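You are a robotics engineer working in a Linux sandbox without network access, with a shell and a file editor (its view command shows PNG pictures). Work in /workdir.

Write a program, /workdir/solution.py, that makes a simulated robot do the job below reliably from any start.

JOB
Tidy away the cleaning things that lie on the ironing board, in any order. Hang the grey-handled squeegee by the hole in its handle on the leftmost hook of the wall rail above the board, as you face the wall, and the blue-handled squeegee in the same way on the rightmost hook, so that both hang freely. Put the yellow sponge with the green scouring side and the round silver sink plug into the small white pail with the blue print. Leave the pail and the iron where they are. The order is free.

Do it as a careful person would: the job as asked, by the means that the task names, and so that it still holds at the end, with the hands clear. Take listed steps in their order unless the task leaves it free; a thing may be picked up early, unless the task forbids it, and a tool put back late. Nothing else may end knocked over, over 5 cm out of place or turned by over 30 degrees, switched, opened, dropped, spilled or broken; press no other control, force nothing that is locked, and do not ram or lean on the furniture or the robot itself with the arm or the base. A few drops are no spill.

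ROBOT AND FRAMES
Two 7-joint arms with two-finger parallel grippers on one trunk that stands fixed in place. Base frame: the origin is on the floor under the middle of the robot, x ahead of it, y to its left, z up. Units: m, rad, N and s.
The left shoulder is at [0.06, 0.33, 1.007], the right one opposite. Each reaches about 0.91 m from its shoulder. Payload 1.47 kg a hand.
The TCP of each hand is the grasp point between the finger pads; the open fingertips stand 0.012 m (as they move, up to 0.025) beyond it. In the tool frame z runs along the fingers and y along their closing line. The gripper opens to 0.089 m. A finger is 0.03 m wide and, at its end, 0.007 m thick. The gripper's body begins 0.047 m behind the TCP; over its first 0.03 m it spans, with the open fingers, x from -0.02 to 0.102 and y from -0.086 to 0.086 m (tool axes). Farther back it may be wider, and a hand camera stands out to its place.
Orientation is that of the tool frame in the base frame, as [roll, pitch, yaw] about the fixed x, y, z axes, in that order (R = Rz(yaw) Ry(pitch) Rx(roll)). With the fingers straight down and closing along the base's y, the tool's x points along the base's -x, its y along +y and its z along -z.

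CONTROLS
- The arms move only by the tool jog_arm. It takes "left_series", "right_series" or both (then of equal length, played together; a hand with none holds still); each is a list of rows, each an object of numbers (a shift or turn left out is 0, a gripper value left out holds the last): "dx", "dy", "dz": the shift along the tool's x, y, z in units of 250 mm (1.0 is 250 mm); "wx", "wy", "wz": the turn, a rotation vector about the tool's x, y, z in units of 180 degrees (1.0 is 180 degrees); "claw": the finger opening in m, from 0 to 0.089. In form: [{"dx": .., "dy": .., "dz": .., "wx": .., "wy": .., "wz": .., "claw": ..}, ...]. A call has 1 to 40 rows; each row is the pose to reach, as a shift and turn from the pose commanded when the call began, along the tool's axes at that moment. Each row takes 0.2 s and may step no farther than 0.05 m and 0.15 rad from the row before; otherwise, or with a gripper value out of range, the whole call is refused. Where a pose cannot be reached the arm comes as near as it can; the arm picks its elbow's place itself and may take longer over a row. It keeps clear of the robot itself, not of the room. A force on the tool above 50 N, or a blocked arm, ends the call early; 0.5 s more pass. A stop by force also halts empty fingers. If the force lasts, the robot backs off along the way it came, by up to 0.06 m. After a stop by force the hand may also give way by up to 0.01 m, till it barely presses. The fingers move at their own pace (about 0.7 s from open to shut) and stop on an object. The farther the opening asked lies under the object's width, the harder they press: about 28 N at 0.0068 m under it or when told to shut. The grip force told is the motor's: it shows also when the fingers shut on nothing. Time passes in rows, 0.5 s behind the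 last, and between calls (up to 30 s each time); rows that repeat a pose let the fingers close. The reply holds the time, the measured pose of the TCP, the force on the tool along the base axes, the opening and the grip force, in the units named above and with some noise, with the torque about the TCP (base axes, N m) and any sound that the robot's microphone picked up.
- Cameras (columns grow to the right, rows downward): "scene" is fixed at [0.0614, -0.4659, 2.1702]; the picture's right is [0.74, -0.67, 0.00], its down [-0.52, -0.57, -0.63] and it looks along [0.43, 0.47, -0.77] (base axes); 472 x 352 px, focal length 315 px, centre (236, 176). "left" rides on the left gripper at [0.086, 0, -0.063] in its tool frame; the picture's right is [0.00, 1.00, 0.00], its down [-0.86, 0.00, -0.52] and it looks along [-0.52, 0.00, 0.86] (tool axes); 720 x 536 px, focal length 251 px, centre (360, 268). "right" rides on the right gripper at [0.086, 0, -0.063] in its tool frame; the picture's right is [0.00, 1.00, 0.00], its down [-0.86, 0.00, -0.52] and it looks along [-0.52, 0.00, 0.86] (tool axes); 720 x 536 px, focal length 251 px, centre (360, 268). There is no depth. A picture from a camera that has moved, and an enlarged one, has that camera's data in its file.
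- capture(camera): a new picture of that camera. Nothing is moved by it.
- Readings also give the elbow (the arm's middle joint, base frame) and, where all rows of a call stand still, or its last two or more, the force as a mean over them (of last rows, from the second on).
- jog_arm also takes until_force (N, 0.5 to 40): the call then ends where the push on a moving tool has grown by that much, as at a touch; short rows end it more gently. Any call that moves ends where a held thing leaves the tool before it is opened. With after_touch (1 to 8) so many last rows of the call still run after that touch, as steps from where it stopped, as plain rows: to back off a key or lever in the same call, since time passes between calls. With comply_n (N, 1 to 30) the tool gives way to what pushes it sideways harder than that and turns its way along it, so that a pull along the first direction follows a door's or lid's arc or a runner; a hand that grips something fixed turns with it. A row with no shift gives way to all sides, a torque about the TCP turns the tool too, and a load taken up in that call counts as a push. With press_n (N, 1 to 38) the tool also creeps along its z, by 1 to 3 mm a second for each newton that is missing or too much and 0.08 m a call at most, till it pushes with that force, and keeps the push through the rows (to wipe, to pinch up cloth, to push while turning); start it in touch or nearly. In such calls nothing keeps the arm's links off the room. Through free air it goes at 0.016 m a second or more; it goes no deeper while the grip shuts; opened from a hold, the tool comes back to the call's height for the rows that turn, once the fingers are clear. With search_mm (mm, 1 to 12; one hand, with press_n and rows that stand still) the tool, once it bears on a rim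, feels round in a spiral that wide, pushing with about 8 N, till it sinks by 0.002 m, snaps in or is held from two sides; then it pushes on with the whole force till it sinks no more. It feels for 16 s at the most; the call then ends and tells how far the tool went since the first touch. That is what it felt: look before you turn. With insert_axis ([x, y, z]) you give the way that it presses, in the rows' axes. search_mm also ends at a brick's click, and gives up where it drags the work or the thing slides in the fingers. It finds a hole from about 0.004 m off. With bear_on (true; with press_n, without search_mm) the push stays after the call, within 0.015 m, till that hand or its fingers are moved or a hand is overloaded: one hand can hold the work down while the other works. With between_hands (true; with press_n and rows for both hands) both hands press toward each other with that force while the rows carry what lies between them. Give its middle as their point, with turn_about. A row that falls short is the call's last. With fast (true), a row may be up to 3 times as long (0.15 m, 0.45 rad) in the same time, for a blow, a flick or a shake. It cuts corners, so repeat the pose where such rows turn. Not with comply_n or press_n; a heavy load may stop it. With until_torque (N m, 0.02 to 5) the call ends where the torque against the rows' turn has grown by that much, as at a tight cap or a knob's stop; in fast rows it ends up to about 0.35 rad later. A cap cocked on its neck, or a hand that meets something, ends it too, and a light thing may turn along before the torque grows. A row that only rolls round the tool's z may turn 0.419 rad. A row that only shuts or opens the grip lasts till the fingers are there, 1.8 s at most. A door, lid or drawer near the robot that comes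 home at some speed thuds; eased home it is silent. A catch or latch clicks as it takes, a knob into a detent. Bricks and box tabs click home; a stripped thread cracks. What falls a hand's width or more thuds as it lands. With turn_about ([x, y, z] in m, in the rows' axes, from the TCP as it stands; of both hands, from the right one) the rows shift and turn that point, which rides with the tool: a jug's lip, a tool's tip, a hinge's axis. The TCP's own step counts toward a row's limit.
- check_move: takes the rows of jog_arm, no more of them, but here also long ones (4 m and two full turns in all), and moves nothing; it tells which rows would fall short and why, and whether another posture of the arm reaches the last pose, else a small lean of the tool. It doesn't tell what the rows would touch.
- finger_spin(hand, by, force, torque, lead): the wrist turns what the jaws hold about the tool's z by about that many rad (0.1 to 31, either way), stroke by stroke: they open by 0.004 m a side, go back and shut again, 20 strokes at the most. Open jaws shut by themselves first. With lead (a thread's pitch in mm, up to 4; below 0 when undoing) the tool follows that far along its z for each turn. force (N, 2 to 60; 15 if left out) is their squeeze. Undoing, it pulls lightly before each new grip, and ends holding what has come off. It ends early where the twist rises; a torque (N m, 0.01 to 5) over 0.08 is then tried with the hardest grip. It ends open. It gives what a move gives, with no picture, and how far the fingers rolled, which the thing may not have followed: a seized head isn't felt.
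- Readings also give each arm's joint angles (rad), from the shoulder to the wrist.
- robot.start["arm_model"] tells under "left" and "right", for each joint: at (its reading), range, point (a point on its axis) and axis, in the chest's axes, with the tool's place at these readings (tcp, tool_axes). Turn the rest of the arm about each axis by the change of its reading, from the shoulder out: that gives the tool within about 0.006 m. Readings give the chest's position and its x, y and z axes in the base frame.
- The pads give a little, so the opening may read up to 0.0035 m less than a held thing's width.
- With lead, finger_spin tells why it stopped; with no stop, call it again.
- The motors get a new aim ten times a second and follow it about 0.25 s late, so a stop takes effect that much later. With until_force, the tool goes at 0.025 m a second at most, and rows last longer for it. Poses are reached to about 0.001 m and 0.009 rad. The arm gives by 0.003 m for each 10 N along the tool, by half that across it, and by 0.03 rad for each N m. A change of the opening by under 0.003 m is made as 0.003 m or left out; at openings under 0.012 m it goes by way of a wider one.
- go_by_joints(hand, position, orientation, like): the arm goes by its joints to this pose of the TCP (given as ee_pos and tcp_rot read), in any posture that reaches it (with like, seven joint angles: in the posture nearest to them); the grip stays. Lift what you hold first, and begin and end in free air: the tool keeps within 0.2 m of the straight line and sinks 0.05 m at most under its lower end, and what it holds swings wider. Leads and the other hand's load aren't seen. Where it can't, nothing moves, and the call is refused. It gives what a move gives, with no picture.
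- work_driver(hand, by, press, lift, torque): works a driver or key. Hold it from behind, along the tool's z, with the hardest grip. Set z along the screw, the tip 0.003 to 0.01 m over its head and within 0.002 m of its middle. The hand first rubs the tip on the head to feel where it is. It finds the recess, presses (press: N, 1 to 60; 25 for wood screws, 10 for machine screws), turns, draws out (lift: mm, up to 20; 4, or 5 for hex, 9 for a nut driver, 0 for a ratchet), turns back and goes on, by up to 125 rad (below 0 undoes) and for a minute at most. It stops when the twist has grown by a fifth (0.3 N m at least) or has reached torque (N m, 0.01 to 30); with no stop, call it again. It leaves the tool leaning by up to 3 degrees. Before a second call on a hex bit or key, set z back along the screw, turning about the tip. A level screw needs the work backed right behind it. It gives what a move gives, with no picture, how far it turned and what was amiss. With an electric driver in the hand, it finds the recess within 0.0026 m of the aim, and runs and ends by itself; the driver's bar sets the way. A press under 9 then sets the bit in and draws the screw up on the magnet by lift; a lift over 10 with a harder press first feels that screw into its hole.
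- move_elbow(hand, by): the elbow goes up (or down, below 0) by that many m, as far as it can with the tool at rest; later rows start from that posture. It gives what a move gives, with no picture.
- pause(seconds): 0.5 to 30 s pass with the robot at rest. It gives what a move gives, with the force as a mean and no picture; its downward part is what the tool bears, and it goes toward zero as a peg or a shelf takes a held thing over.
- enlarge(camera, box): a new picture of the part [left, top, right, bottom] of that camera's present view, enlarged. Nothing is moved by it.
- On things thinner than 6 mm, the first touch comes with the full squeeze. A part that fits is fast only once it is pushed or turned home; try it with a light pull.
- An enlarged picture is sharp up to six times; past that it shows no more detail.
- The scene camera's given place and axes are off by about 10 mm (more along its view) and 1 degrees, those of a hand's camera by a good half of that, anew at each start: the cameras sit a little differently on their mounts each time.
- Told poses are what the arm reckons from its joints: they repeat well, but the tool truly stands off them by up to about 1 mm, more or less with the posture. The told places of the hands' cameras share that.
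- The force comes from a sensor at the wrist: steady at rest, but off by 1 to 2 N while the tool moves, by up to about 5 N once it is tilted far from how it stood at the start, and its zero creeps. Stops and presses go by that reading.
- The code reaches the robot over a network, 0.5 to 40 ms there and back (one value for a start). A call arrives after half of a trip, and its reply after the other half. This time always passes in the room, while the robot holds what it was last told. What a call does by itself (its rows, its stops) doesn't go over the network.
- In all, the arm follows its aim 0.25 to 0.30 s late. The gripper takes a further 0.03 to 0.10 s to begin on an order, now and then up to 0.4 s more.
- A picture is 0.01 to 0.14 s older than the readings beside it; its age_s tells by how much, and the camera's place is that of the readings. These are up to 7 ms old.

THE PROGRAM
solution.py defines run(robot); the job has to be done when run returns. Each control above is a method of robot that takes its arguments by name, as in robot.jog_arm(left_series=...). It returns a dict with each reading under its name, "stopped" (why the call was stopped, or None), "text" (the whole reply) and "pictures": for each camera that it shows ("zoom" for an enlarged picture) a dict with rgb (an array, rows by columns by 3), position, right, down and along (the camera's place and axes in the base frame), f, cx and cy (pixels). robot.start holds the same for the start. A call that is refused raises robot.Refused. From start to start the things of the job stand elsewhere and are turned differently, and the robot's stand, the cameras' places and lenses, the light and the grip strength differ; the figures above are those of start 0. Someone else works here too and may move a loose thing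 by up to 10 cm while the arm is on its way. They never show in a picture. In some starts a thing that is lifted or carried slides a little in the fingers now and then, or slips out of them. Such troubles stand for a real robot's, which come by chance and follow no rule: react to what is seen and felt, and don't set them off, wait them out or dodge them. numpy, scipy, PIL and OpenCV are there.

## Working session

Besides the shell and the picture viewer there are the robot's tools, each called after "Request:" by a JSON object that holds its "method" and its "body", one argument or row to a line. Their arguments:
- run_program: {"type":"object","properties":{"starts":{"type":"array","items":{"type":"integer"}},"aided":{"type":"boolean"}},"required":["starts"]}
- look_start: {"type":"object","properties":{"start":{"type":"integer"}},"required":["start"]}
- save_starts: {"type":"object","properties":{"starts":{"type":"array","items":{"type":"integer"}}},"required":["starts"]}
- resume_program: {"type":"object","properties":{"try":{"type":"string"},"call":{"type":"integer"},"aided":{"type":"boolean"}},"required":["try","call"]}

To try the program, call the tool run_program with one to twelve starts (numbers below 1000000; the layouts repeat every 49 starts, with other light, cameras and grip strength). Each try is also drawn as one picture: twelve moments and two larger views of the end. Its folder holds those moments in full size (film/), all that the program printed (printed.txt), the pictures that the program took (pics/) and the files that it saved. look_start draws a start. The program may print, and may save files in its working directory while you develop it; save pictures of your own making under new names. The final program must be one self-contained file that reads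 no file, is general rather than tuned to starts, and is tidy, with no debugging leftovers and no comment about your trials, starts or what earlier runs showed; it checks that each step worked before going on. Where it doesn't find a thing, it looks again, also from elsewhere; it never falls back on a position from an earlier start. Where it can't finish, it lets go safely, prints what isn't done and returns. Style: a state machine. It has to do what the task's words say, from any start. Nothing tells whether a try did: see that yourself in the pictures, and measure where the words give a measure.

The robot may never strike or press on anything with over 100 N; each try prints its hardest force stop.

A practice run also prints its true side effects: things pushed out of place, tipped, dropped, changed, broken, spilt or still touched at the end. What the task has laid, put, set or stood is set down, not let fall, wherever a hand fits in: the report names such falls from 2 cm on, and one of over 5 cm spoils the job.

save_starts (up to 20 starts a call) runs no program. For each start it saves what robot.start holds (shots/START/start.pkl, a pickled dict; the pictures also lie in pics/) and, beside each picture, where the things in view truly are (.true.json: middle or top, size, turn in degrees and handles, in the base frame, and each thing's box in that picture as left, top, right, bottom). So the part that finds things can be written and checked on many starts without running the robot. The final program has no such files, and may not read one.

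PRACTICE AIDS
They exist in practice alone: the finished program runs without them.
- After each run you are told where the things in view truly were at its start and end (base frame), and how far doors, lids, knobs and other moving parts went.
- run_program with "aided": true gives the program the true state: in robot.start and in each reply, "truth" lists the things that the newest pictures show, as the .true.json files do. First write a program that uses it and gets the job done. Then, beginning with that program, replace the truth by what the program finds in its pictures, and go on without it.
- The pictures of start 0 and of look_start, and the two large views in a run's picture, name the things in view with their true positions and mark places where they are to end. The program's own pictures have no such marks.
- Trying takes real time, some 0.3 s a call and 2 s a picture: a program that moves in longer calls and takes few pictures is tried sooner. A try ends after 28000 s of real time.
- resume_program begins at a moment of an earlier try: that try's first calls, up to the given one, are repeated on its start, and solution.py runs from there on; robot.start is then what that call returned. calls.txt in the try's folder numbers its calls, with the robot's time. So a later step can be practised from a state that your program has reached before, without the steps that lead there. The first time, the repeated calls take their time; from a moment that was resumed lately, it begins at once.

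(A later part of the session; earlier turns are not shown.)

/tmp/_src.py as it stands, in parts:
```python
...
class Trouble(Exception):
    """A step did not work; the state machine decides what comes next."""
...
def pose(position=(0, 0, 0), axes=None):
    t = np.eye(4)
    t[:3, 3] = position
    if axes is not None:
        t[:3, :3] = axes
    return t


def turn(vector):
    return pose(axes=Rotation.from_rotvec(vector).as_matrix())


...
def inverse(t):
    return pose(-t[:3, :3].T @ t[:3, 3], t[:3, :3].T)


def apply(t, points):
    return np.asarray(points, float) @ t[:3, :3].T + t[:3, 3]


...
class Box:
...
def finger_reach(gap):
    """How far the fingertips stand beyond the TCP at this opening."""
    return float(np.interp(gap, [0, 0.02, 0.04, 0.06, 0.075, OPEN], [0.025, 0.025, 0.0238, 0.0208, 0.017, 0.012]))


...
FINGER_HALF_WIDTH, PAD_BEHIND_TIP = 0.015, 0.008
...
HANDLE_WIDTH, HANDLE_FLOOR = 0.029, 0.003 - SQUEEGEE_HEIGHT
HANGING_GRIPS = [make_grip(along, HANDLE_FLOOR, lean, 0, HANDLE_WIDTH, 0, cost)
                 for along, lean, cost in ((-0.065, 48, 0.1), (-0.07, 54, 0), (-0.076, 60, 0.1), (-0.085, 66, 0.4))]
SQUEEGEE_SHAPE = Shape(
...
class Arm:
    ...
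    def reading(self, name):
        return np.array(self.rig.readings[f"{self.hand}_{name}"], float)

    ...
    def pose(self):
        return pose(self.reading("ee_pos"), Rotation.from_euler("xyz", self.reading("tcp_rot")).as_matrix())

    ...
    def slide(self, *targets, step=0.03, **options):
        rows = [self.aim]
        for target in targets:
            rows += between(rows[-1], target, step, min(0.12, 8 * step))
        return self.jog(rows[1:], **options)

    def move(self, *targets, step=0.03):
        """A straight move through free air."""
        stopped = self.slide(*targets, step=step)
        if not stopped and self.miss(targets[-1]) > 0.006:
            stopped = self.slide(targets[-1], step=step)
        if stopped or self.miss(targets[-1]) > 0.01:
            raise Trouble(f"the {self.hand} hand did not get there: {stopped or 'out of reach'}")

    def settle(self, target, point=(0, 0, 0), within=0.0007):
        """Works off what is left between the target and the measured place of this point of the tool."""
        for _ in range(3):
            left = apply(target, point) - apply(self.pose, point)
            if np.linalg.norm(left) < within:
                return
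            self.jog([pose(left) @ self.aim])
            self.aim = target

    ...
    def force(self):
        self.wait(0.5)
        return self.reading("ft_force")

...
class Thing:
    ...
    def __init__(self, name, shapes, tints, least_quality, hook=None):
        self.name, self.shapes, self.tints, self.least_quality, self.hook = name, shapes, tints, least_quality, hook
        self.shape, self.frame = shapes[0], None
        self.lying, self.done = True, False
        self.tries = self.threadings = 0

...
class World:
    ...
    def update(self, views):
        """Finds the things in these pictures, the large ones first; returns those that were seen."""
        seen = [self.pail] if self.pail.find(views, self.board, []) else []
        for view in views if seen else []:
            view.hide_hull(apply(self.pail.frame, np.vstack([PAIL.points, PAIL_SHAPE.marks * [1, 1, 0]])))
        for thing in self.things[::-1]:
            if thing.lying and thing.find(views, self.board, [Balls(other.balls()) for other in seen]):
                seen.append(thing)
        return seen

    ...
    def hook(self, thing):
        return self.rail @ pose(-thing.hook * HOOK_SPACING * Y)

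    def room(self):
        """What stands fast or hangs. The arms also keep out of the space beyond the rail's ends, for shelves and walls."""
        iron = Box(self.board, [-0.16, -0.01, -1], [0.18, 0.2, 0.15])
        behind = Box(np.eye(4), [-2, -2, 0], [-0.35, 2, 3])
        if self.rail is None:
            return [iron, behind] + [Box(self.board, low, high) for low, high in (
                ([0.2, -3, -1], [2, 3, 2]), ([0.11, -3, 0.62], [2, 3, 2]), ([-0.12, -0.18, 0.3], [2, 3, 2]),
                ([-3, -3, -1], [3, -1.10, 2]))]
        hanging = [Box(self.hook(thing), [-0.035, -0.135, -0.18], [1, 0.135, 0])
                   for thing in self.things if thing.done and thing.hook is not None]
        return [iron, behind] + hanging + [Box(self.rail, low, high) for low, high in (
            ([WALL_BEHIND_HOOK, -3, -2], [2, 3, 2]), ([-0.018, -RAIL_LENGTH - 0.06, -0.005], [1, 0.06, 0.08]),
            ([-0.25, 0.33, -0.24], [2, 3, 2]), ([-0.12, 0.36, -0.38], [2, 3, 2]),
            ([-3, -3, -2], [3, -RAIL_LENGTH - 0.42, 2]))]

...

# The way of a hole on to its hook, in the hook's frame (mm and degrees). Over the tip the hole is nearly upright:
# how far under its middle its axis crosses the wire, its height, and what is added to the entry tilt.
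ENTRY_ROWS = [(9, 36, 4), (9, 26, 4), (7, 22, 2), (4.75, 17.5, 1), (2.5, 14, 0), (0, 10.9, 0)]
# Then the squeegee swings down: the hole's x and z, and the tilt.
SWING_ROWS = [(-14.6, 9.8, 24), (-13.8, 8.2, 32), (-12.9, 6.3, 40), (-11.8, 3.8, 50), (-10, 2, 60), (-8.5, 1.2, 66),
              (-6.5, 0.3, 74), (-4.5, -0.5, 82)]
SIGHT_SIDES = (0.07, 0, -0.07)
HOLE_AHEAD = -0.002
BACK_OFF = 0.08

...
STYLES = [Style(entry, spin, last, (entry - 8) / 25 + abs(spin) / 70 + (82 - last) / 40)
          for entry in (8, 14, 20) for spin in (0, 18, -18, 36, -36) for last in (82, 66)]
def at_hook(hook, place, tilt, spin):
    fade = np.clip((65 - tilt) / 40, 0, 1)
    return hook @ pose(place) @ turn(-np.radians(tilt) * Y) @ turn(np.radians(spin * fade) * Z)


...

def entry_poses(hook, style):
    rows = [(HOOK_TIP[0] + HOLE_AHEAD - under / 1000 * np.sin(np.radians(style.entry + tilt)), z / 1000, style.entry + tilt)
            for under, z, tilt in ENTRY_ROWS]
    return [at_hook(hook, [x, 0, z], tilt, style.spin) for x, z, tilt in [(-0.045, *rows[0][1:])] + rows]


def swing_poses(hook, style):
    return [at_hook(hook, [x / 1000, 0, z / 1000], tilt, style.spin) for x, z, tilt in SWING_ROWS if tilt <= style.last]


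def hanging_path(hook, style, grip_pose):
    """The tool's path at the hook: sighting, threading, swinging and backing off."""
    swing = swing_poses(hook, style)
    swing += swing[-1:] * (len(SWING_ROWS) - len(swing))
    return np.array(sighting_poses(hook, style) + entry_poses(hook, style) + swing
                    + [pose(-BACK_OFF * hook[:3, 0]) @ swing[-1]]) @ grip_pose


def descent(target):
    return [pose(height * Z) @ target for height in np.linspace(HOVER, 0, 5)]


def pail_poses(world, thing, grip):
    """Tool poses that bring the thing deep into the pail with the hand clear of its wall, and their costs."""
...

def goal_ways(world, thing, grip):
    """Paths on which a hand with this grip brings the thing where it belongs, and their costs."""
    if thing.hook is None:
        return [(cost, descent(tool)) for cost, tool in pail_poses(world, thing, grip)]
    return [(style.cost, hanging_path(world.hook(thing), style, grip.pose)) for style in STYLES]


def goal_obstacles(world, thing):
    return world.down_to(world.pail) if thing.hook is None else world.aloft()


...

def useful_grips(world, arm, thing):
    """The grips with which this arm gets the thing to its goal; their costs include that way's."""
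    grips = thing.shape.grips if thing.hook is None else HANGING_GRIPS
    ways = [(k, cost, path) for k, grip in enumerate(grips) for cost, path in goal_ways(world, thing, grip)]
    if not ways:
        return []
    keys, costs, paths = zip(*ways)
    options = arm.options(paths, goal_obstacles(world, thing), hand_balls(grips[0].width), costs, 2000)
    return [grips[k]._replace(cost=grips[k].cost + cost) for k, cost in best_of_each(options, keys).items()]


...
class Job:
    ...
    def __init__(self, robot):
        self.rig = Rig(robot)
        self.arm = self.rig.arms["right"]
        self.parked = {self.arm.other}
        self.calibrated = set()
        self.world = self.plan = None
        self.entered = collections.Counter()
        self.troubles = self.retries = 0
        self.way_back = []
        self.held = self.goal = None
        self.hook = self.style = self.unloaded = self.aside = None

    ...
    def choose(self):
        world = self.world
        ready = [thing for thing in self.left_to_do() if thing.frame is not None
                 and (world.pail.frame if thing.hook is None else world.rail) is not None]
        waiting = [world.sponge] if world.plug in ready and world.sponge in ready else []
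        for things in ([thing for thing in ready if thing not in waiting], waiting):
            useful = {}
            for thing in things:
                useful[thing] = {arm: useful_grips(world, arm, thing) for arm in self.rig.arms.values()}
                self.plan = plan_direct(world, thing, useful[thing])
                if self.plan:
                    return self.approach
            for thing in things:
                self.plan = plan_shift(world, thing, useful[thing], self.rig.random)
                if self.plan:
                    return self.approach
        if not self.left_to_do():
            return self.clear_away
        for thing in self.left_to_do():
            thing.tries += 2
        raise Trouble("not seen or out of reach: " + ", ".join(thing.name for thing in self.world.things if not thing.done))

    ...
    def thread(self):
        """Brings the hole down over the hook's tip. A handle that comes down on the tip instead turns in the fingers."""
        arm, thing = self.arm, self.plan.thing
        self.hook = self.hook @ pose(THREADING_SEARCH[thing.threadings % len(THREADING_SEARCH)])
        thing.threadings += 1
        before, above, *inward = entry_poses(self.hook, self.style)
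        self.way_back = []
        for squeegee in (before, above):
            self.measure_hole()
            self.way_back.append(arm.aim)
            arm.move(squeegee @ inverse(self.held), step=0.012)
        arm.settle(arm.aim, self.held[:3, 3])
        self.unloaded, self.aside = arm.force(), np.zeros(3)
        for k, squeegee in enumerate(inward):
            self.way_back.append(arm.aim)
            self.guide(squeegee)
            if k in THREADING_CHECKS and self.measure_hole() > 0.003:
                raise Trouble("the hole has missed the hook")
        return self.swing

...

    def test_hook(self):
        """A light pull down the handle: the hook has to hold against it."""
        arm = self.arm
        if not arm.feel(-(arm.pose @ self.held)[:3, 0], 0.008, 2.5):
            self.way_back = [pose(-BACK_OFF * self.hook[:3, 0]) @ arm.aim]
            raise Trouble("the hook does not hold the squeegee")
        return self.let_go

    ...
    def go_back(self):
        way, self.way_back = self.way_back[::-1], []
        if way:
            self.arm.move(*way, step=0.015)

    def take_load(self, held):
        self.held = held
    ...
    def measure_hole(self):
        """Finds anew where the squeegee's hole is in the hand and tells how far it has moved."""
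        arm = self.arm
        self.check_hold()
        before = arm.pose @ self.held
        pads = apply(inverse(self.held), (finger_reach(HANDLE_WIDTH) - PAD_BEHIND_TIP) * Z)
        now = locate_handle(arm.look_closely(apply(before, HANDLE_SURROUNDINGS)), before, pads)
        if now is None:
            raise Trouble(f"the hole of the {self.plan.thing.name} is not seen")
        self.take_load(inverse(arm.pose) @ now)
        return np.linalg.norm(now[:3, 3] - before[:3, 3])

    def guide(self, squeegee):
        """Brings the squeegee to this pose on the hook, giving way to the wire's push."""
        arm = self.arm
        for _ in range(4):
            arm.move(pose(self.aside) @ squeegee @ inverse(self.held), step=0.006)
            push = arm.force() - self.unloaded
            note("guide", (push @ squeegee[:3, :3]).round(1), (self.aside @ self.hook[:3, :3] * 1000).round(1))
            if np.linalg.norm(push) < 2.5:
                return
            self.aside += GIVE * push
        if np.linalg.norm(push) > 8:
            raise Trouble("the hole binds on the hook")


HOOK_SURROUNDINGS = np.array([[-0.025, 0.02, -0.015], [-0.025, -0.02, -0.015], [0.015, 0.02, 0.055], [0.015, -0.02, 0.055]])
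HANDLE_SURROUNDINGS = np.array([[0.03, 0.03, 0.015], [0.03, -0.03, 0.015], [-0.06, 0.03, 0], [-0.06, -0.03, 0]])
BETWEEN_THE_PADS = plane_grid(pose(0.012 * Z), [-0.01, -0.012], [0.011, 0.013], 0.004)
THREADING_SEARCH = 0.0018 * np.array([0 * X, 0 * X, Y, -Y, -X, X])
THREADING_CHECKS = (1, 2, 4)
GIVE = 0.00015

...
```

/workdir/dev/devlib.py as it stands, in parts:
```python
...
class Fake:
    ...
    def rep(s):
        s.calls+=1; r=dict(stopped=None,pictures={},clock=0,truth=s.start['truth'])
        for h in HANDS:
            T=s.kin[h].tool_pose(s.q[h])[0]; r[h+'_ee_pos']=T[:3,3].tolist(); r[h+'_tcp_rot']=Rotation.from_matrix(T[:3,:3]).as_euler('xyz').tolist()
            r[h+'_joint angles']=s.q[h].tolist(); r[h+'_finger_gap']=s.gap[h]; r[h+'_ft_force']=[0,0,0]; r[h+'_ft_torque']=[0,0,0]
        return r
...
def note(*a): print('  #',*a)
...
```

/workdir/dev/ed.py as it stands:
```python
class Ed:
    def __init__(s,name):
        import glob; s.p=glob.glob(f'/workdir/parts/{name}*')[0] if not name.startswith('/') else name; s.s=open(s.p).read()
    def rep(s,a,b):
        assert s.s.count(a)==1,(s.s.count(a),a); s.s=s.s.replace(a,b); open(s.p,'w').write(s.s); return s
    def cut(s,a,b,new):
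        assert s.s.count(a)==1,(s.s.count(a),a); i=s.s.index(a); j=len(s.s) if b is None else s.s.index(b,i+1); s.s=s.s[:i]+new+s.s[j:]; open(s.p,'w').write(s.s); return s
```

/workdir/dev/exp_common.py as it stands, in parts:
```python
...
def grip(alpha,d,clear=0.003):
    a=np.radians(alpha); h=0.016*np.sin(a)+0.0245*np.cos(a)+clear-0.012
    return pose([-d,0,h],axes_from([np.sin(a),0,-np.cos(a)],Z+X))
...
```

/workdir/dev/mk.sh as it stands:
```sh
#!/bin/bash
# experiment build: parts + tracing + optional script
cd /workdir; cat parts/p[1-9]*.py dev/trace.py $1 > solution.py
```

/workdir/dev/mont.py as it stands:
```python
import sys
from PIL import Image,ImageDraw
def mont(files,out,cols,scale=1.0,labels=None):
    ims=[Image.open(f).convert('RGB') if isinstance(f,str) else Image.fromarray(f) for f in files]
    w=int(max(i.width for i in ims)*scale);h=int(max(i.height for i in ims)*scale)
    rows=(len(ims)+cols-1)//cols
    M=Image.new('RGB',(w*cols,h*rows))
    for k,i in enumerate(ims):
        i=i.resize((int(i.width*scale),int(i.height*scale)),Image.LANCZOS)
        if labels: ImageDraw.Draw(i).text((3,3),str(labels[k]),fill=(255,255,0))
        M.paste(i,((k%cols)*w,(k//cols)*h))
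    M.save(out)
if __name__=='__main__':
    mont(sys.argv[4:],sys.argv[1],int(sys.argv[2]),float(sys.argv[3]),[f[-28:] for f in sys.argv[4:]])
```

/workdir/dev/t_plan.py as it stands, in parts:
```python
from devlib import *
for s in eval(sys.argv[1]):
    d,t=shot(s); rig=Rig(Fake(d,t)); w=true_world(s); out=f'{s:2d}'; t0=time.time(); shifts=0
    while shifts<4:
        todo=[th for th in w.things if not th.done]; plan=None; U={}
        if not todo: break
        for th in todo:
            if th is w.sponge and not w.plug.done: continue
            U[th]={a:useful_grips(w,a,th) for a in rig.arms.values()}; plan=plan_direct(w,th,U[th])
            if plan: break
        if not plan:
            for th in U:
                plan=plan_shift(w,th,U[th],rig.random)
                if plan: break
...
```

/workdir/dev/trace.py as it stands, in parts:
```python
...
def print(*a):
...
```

```bash
cd /workdir && cat > /tmp/e.py <<'E'
import sys; sys.path.insert(0,'dev')
from ed import Ed
Ed('p5').rep("((-0.065, 48, 0.1), (-0.07, 54, 0), (-0.076, 60, 0.1), (-0.085, 66, 0.4))","((-0.075, 48, 0.1), (-0.075, 54, 0), (-0.078, 60, 0.1), (-0.085, 66, 0.4))")
e=Ed('p8')
e.cut("# The way of a hole on to its hook","SIGHT_SIDES",'''# The way of a hole on to its hook, in the hook's frame (mm and degrees). Over the tip the hole is nearly upright:
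# the wire's x, how far under the hole's middle its axis crosses the wire, its height, and what is added to the entry tilt.
ENTRY_ROWS = [(-45, 9, 38, 4), (-18.2, 9, 38, 4), (-18.2, 9, 33.5, 4), (-18.2, 7.5, 25, 3), (-18.2, 5.3, 21.5, 2),
              (-18.2, 2.7, 18, 1), (-18.1, 0, 14.5, 0), (-17.2, 0, 11.8, 0)]
# Then the squeegee swings down: the hole's x and z, and the tilt. Too much tilt for the depth would wedge it.
SWING_ROWS = [(-16.3, 9.5, 20), (-15.1, 7.2, 26), (-14.3, 5.9, 32), (-13.4, 4.9, 38), (-12.4, 4, 44), (-11.4, 2.8, 50),
              (-10, 1.6, 58), (-8.2, 0.6, 66), (-6.2, -0.3, 74), (-4, -0.8, 82)]
''')
e.rep("HOLE_AHEAD = -0.002\n","DROOPS = (0.07, 0.02)\n")
e.cut("def entry_poses","def swing_poses",'''def entry_poses(hook, style):
    return [at_hook(hook, [(x - under * np.sin(np.radians(style.entry + tilt))) / 1000, 0, z / 1000], style.entry + tilt, style.spin)
            for x, under, z, tilt in ENTRY_ROWS]


''')
e.cut("def goal_ways","def goal_obstacles",'''def drooped(grip, droop):
    """The tool's pose on a squeegee whose blade has sunk by this angle between the pads."""
    pads = apply(grip.pose, PADS_ON_HANDLE)
    return pose(pads) @ turn(droop * Y) @ pose(-pads) @ grip.pose


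def goal_ways(world, thing, grip, droop):
    """Paths on which a hand with this grip brings the thing where it belongs, and their costs."""
    if thing.hook is None:
        return [(cost, descent(tool)) for cost, tool in pail_poses(world, thing, grip)]
    return [(style.cost, hanging_path(world.hook(thing), style, drooped(grip, droop))) for style in STYLES]


''')
e.rep("def useful_grips(world, arm, thing):","def useful_grips(world, arm, thing, droop):")
e.rep("in goal_ways(world, thing, grip)]","in goal_ways(world, thing, grip, droop)]")
Ed('p5').rep("HANGING_GRIPS = [","PADS_ON_HANDLE = (finger_reach(HANDLE_WIDTH) - PAD_BEHIND_TIP) * Z\nHANGING_GRIPS = [")
e=Ed('p7')
e.rep("self.lying, self.done = True, False","self.lying, self.hung, self.done = True, False, False")
e.rep('''                seen.append(thing)
''','''                thing.hung = False
                seen.append(thing)
''')
e.rep('''        hanging = [Box(self.hook(thing), [-0.035, -0.135, -0.18], [1, 0.135, 0])
                   for thing in self.things if thing.done and thing.hook is not None]
''','''        hanging = [Box(self.hook(thing), [-0.035 if thing.done else -0.18, -0.135, -0.18], [1, 0.135, 0])
                   for thing in self.things if thing.hung]
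''')
e=Ed('p9')
e.cut("        for things in ([thing for thing in ready if thing not in waiting], waiting):","                self.plan = plan_direct",'''        for things, droop in itertools.product(([thing for thing in ready if thing not in waiting], waiting), DROOPS):
            useful = {}
            for thing in things:
                useful[thing] = {arm: useful_grips(world, arm, thing, droop) for arm in self.rig.arms.values()}
''')
e.cut("        before, above, *inward","    def test_hook",'''        before, high, above, *inward = entry_poses(self.hook, self.style)
        self.way_back = []
        for squeegee in (before, high, above):
            self.measure_hole()
            self.way_back.append(arm.aim)
            arm.move(squeegee @ inverse(self.held), step=0.012)
        arm.settle(arm.aim, self.held[:3, 3])
        self.unloaded, self.aside = arm.force(), np.zeros(3)
        for squeegee in inward:
            self.guide(squeegee, LIGHT_PUSH)
            if self.measure_hole() > 0.003:
                raise Trouble("the hole has missed the hook")
        return self.swing

    def swing(self):
        """Swings the threaded squeegee down. The farther the tool tilts, the less exact is the force reading."""
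        for k, squeegee in enumerate(swing_poses(self.hook, self.style)):
            slack = LIGHT_PUSH + 0.4 * k
            self.guide(squeegee, slack)
            if self.measure_hole() > 0.0012 and k < 4:
                self.guide(squeegee, slack)
        return self.test_hook

''')
e.rep('''            self.way_back = [pose(-BACK_OFF * self.hook[:3, 0]) @ arm.aim]
''','''            self.way_back = [pose(-BACK_OFF * self.hook[:3, 0]) @ arm.aim]
''')
e.rep('''        self.way_back = []
        self.arm.move(pose(-BACK_OFF''','''        self.way_back, self.plan.thing.hung = [], True
        self.arm.move(pose(-BACK_OFF''')
e.rep('''        if way:
            self.arm.move(*way, step=0.015)
''','''        if way and self.arm.slide(*way, step=0.015, until_force=20):
            raise Trouble(f"the {self.arm.hand} hand is held on its way back")
''')
e.rep("(finger_reach(HANDLE_WIDTH) - PAD_BEHIND_TIP) * Z)\n        now","PADS_ON_HANDLE)\n        now")
e.cut("    def guide(self","HOOK_SURROUNDINGS =",'''    def guide(self, squeegee, slack):
        """Brings the squeegee to this pose on the hook, giving way where the wire pushes on the hole's side."""
        arm = self.arm
        self.way_back.append(arm.aim)
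        for _ in range(4):
            arm.move(pose(self.aside) @ squeegee @ inverse(self.held), step=0.006)
            push = (arm.force() - self.unloaded) @ squeegee[:3, :3]
            note("guide", push.round(1), (self.aside @ self.hook[:3, :3] * 1000).round(1), ((inverse(self.hook) @ arm.pose @ self.held)[:3, 3] * 1e3).round(1), ((inverse(self.hook) @ squeegee)[:3, 3] * 1e3).round(1))
            wedged = abs(push[2]) > slack + 2
            if wedged or np.linalg.norm(push[:2]) < slack:
                break
            self.aside += GIVE * squeegee[:3, :2] @ push[:2]
        if wedged or np.linalg.norm(push) > slack + 6:
            raise Trouble("the hole binds on the hook")


''')
e.rep("[0 * X, 0 * X, Y, -Y, -X, X]","[0 * X, -0.5 * Z, Y, -Y, -X, X]")
e.rep("THREADING_CHECKS = (1, 2, 4)\n","LIGHT_PUSH = 2.5\n")
Ed('p6').rep("within=0.0007","within=0.0004")
Ed('/workdir/dev/t_plan.py').rep("useful_grips(w,a,th)","useful_grips(w,a,th,0.07)")
E
python3 /tmp/e.py; bash dev/mk.sh; cat > /tmp/t.py <<'E'
import sys; sys.path.insert(0,'dev')
from devlib import *
g=HANGING_GRIPS[1]
for d in (0,0.07):
    p=drooped(g,d); print(np.degrees(np.arctan2(p[2,0],abs(p[2,2]))), p[:3,3], p[:3,2])
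E
python3 /tmp/t.py; cat dev/devlib.py
```

```text
53.99999999999999 [-0.0883  0.      0.0155] [ 0.809   0.     -0.5878]
49.989295434084234 [-0.0876  0.      0.0164] [ 0.7659  0.     -0.6429]
import sys,glob,pickle,json,time,os
sys.path.insert(0,'/workdir/dev')
from mont import mont
src=''.join(open(f).read() for f in sorted(glob.glob('/workdir/parts/p[1-9]*.py')))+'\nnp.set_printoptions(precision=4,suppress=True,linewidth=200)\nfrom PIL import Image\n'
open('/tmp/_src.py','w').write(src)
exec(compile(src,'/tmp/_src.py','exec'))
_View=View
def View(p,mount=None,cast=0.0): return _View(p,np.zeros(6) if mount is None else mount,cast)
def loadv(path,mount=None):
    d=pickle.load(open(path,'rb')); t=d['told']
    v=View(dict(rgb=d['rgb'],position=t[:3,3],right=t[:3,0],along=t[:3,2],f=d['f'],cx=d['centre'][0],cy=d['centre'][1]),d.get('mount') if mount is None else mount); v.extra=d['extra']; v.tool=d.get('tool'); v.clear=d.get('clear',v.clear); return v
def shot(s):
    d=pickle.load(open(f'/workdir/shots/{s}/start.pkl','rb')); t=json.load(open(f'/workdir/shots/{s}/pics/000_scene.true.json'))['things']
    return d,t
class Fake:
    class Refused(Exception): pass
    def __init__(s,start,truth=None):
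        s.start=dict(start); s.start['truth']=truth; s.kin={h:Kinematics(start,h) for h in HANDS}; s.q={h:s.kin[h].rest.copy() for h in HANDS}; s.gap={h:0.089 for h in HANDS}; s.calls=0; s.travelled=0; s.log=[]
        s.cam={h:inverse(s.kin[h].tool)@View(start['pictures'][h]).told for h in HANDS}
    def rep(s):
        s.calls+=1; r=dict(stopped=None,pictures={},clock=0,truth=s.start['truth'])
        for h in HANDS:
            T=s.kin[h].tool_pose(s.q[h])[0]; r[h+'_ee_pos']=T[:3,3].tolist(); r[h+'_tcp_rot']=Rotation.from_matrix(T[:3,:3]).as_euler('xyz').tolist()
            r[h+'_joint angles']=s.q[h].tolist(); r[h+'_finger_gap']=s.gap[h]; r[h+'_ft_force']=[0,0,0]; r[h+'_ft_torque']=[0,0,0]
        return r
    def jog_arm(s,left_series=None,right_series=None,**kw):
        for h,rows in(('left',left_series),('right',right_series)):
            if not rows: continue
            T0=s.kin[h].tool_pose(s.q[h])[0]
            for r in rows:
                T=T0@twist(np.array([r.get(k,0) for k in('dx','dy','dz','wx','wy','wz')])*[.25,.25,.25,np.pi,np.pi,np.pi])
                q,ok=s.kin[h].solve(T,s.q[h][None],15,0.0); s.q[h]=q[0]
                if not ok[0]: print('fake: row short',h)
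                if 'claw' in r: s.gap[h]=max(r['claw'],0.027)
        return s.rep()
    def go_by_joints(s,hand,position,orientation,like):
        s.travelled+=np.linalg.norm((s.q[hand]-like)*JOINT_WEIGHTS); s.q[hand]=np.array(like); return s.rep()
    def pause(s,seconds): return s.rep()
    def pic(s,h):
        T=s.kin[h].tool_pose(s.q[h])[0]@s.cam[h]; return dict(s.start['pictures'][h],position=T[:3,3],right=T[:3,0],down=T[:3,1],along=T[:3,2])
    def capture(s,camera): return dict(s.rep(),pictures={camera:s.pic(camera)})
    def enlarge(s,camera,box): return dict(s.rep(),pictures={'zoom':s.pic(camera)})

def alltruth(s):
    T={}
    for cam in('scene','left','right'):
        for x in json.load(open(f'/workdir/shots/{s}/pics/000_{cam}.true.json'))['things']:
            T.setdefault(x['name'],{})[tuple(x.get('centre',x.get('top')))]=x
    return {k:list(v.values()) for k,v in T.items()}
def startviews(d):
    out=[]
    for h in HANDS:
        T=pose(d[h+'_ee_pos'],Rotation.from_euler('xyz',d[h+'_tcp_rot']).as_matrix())
        out.append(View(d['pictures'][h]).hide(moved_balls(T,hand_balls(0.089)[:-3])))
    return out
def draw(view,outline,frame,im=None,col=(255,0,0)):
    im=view.rgb.copy() if im is None else im
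    p=apply(frame,outline.points); side=unit(np.cross(p-view.eye,outline.tangents@frame[:3,:3].T))
    for u in view.project(p+side*outline.bulges[:,None]):
        if np.abs(u).max()<5000: cv2.circle(im,(int(u[0]),int(u[1])),1,col,-1)
    return im

def note(*a): print('  #',*a)
def lv(path,mount=None,cast=None):
    d=pickle.load(open(path,'rb')); t=d['told']
    v=View(dict(rgb=cv2.imdecode(d['rgb'],1),position=t[:3,3],right=t[:3,0],along=t[:3,2],f=d['f'],cx=d['centre'][0],cy=d['centre'][1]),d['mount'] if mount is None else mount,d['cast'] if cast is None else cast)
    v.tool=d['tool']; v.truth=d['truth']; v.gap=d['gap']; v.name=os.path.basename(path)
    [v.hide_hull(apply(v.tool,h)) for h in finger_hulls(d['gap'])]; v.hide(d['other']); v.clear[int(v.centre[1]+0.95*v.f):]=0; return v
class TR:
    def found(*a): pass
    def save(*a): pass
    def jogged(*a): pass
def true_world(s,board=None):
    T=alltruth(s); b=pickle.load(open('/workdir/dev/boards.pkl','rb'))[s].copy(); b[2,3]=0.879; w=World(b)
    L=T.get('left laundry hook rail hook'); R=T.get('right laundry hook rail hook')
    yaw=np.radians((L or R)[0]['yaw']+90); l=np.array(L[0]['top']) if L else np.array(R[0]['top'])+0.5*heading(yaw+np.pi/2)
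    w.rail=level(l,yaw)
    for th,n in((w.pail,'yogurt pail'),(w.plug,'plug'),(w.sponge,'sponge')): x=T[n][0]; th.frame=level([*x['centre'][:2],.879],np.radians(x['yaw']))
    sq=sorted(T['squeegee'],key=lambda x:-apply(inverse(b),x['centre'])[1])
    for th,x in zip(w.things[2:],sq): th.frame=level([*x['centre'][:2],.893],np.radians(x['yaw']-90))@pose([0.078,0,0])
    return w
```

```bash
cd /workdir && bash dev/mk.sh && python3 -c "import ast;ast.parse(open('solution.py').read())" && ls shots | wc -l && (OMP_NUM_THREADS=1 OPENBLAS_NUM_THREADS=1 nohup python3 dev/t_plan.py "sorted(map(int,os.listdir('shots')))" > /tmp/plan_all.txt 2>&1 &) ; sleep 2; echo ok
```

```text
49
ok
```

Request:
{"method": "run_program", "body": {
  "starts": [6,18,19,30]
}}

```text
start 6: the program ran to its end; ended at 645 s after 446 calls; force stops 0; side effects: none; picture: runs/030_start6/film.png
truly, at the start (base frame, m): plug middle [0.24, 0.034, 0.893], turned -90.0 degrees; yogurt pail middle [0.442, 0.163, 0.937], turned 6.0 degrees; squeegee middle [0.351, 0.415, 0.892], turned 179.0 degrees; left laundry hook rail hook top [0.59, 0.2, 1.555], turned -90.0 degrees; squeegee middle [0.348, -0.128, 0.892], turned 174.0 degrees; right laundry hook rail hook top [0.59, -0.3, 1.555], turned -90.0 degrees; sponge middle [0.22, 0.148, 0.895], turned 35.0 degrees; pail handle middle [0.447, 0.116, 0.949], turned to -0.0 degrees (shut 0.0, open 200.0); wool wash bottle middle [0.406, 0.657, 1.465], turned -117.0 degrees; wool wash bottle middle [0.502, 0.656, 1.465], turned -98.0 degrees; iron heat dial middle [0.375, 0.643, 0.939], turned to 0.0 degrees (shut 0.0, open 270.0)
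truly, at the end (base frame, m): yogurt pail middle [0.442, 0.163, 0.937], turned 6.0 degrees; squeegee middle [0.585, 0.2, 1.472], turned 89.0 degrees; left laundry hook rail hook top [0.59, 0.2, 1.555], turned -90.0 degrees; squeegee middle [0.585, -0.3, 1.472], turned 90.0 degrees; right laundry hook rail hook top [0.59, -0.3, 1.555], turned -90.0 degrees; sponge middle [0.442, 0.167, 0.92], turned -88.0 degrees; wool wash bottle middle [0.406, 0.657, 1.465], turned -117.0 degrees; cedar balls box middle [0.397, 0.768, 1.43], turned -93.0 degrees; wool wash bottle middle [0.502, 0.656, 1.465], turned -98.0 degrees; cedar balls box middle [0.477, 0.769, 1.43], turned -89.0 degrees; iron middle [0.36, 0.643, 0.936], turned 0.0 degrees
truly, parts that move: pail handle turns from 0 (shut) to 200 (open) degrees: -0 at the start, -0 to -0 on the way, -0 at the end; iron heat dial turns from 0 (shut) to 270 (open) degrees: 0 at the start, 0 to 0 on the way, 0 at the end
all is tidied away

start 18: the program ran to its end; ended at 677 s after 481 calls; force stops 0; side effects: sponge was let fall 2 cm into its place; picture: runs/030_start18/film.png
truly, at the start (base frame, m): plug middle [0.245, -0.324, 0.893], turned -139.0 degrees; yogurt pail middle [0.592, -0.284, 0.937], turned -134.0 degrees; squeegee middle [0.747, -0.103, 0.892], turned -21.0 degrees; left laundry hook rail hook top [0.7, -0.276, 1.555], turned -135.0 degrees; squeegee middle [0.329, -0.442, 0.892], turned -135.0 degrees; right laundry hook rail hook top [0.346, -0.629, 1.555], turned -135.0 degrees; sponge middle [0.469, -0.094, 0.895], turned 49.0 degrees; pail handle middle [0.558, -0.25, 0.949], turned to -0.0 degrees (shut 0.0, open 200.0); ironing board middle [0.471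, -0.3, 0.439], turned -135.0 degrees
truly, at the end (base frame, m): plug middle [0.62, -0.292, 0.897], turned 71.0 degrees; yogurt pail middle [0.593, -0.284, 0.937], turned -134.0 degrees; squeegee middle [0.696, -0.272, 1.472], turned 44.0 degrees; left laundry hook rail hook top [0.7, -0.276, 1.555], turned -135.0 degrees; squeegee middle [0.343, -0.626, 1.472], turned 45.0 degrees; right laundry hook rail hook top [0.346, -0.629, 1.555], turned -135.0 degrees; sponge middle [0.58, -0.279, 0.915], turned -15.0 degrees
truly, parts that move: pail handle turns from 0 (shut) to 200 (open) degrees: -0 at the start, -0 to -0 on the way, -0 at the end; iron heat dial turns from 0 (shut) to 270 (open) degrees: 0 at the start, 0 to 0 on the way, 0 at the end
grasp: the sponge is not in the hand
the sponge has slipped from the hand
all is tidied away

start 19: the program ran to its end; ended at 617 s after 427 calls; force stops 0; side effects: none; picture: runs/030_start19/film.png
truly, at the start (base frame, m): plug middle [0.457, -0.076, 0.893], turned 168.0 degrees; yogurt pail middle [0.68, -0.03, 0.937], turned -90.0 degrees; squeegee middle [0.546, 0.261, 0.892], turned -154.0 degrees; left laundry hook rail hook top [0.84, 0.25, 1.555], turned -90.0 degrees; squeegee middle [0.581, -0.262, 0.892], turned 6.0 degrees; right laundry hook rail hook top [0.84, -0.25, 1.555], turned -90.0 degrees; sponge middle [0.49, 0.05, 0.895], turned 0.0 degrees; iron heat dial middle [0.625, 0.499, 0.939], turned to 0.0 degrees (shut 0.0, open 270.0)
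truly, at the end (base frame, m): yogurt pail middle [0.68, -0.03, 0.937], turned -90.0 degrees; squeegee middle [0.835, 0.25, 1.472], turned 89.0 degrees; left laundry hook rail hook top [0.84, 0.25, 1.555], turned -90.0 degrees; squeegee middle [0.835, -0.25, 1.472], turned 90.0 degrees; right laundry hook rail hook top [0.84, -0.25, 1.555], turned -90.0 degrees; sponge middle [0.683, -0.027, 0.921], turned -150.0 degrees
truly, parts that move: iron heat dial turns from 0 (shut) to 270 (open) degrees: 0 at the start, 0 to 0 on the way, 0 at the end; pail handle turns from 0 (shut) to 200 (open) degrees: -0 at the start, -0 to -0 on the way, -0 at the end
things have moved near the sponge
all is tidied away

start 30: the program ran to its end; ended at 537 s after 396 calls; force stops 0; side effects: none; picture: runs/030_start30/film.png
truly, at the start (base frame, m): plug middle [0.256, -0.13, 0.893], turned -90.0 degrees; yogurt pail middle [0.492, -0.048, 0.937], turned -175.0 degrees; squeegee middle [0.47, 0.237, 0.892], turned -111.0 degrees; left laundry hook rail hook top [0.79, 0.1, 1.555], turned -90.0 degrees; squeegee middle [0.354, -0.281, 0.892], turned -180.0 degrees; right laundry hook rail hook top [0.79, -0.4, 1.555], turned -90.0 degrees; sponge middle [0.271, -0.025, 0.895], turned 82.0 degrees; iron heat dial middle [0.391, 0.479, 0.939], turned to 0.0 degrees (shut 0.0, open 270.0); iron middle [0.376, 0.479, 0.936], turned 0.0 degrees; wool wash bottle middle [0.606, 0.557, 1.465], turned -117.0 degrees
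truly, at the end (base frame, m): yogurt pail middle [0.492, -0.048, 0.937], turned -175.0 degrees; squeegee middle [0.785, 0.1, 1.472], turned 89.0 degrees; left laundry hook rail hook top [0.79, 0.1, 1.555], turned -90.0 degrees; squeegee middle [0.785, -0.4, 1.472], turned 90.0 degrees; right laundry hook rail hook top [0.79, -0.4, 1.555], turned -90.0 degrees; sponge middle [0.504, -0.044, 0.915], turned 65.0 degrees; iron heat dial middle [0.391, 0.479, 0.939], turned to 0.0 degrees (shut 0.0, open 270.0); iron middle [0.376, 0.479, 0.936], turned 0.0 degrees
truly, parts that move: iron heat dial turns from 0 (shut) to 270 (open) degrees: 0 at the start, 0 to 0 on the way, 0 at the end; pail handle turns from 0 (shut) to 200 (open) degrees: -0 at the start, -0 to -0 on the way, -0 at the end
all is tidied away
```

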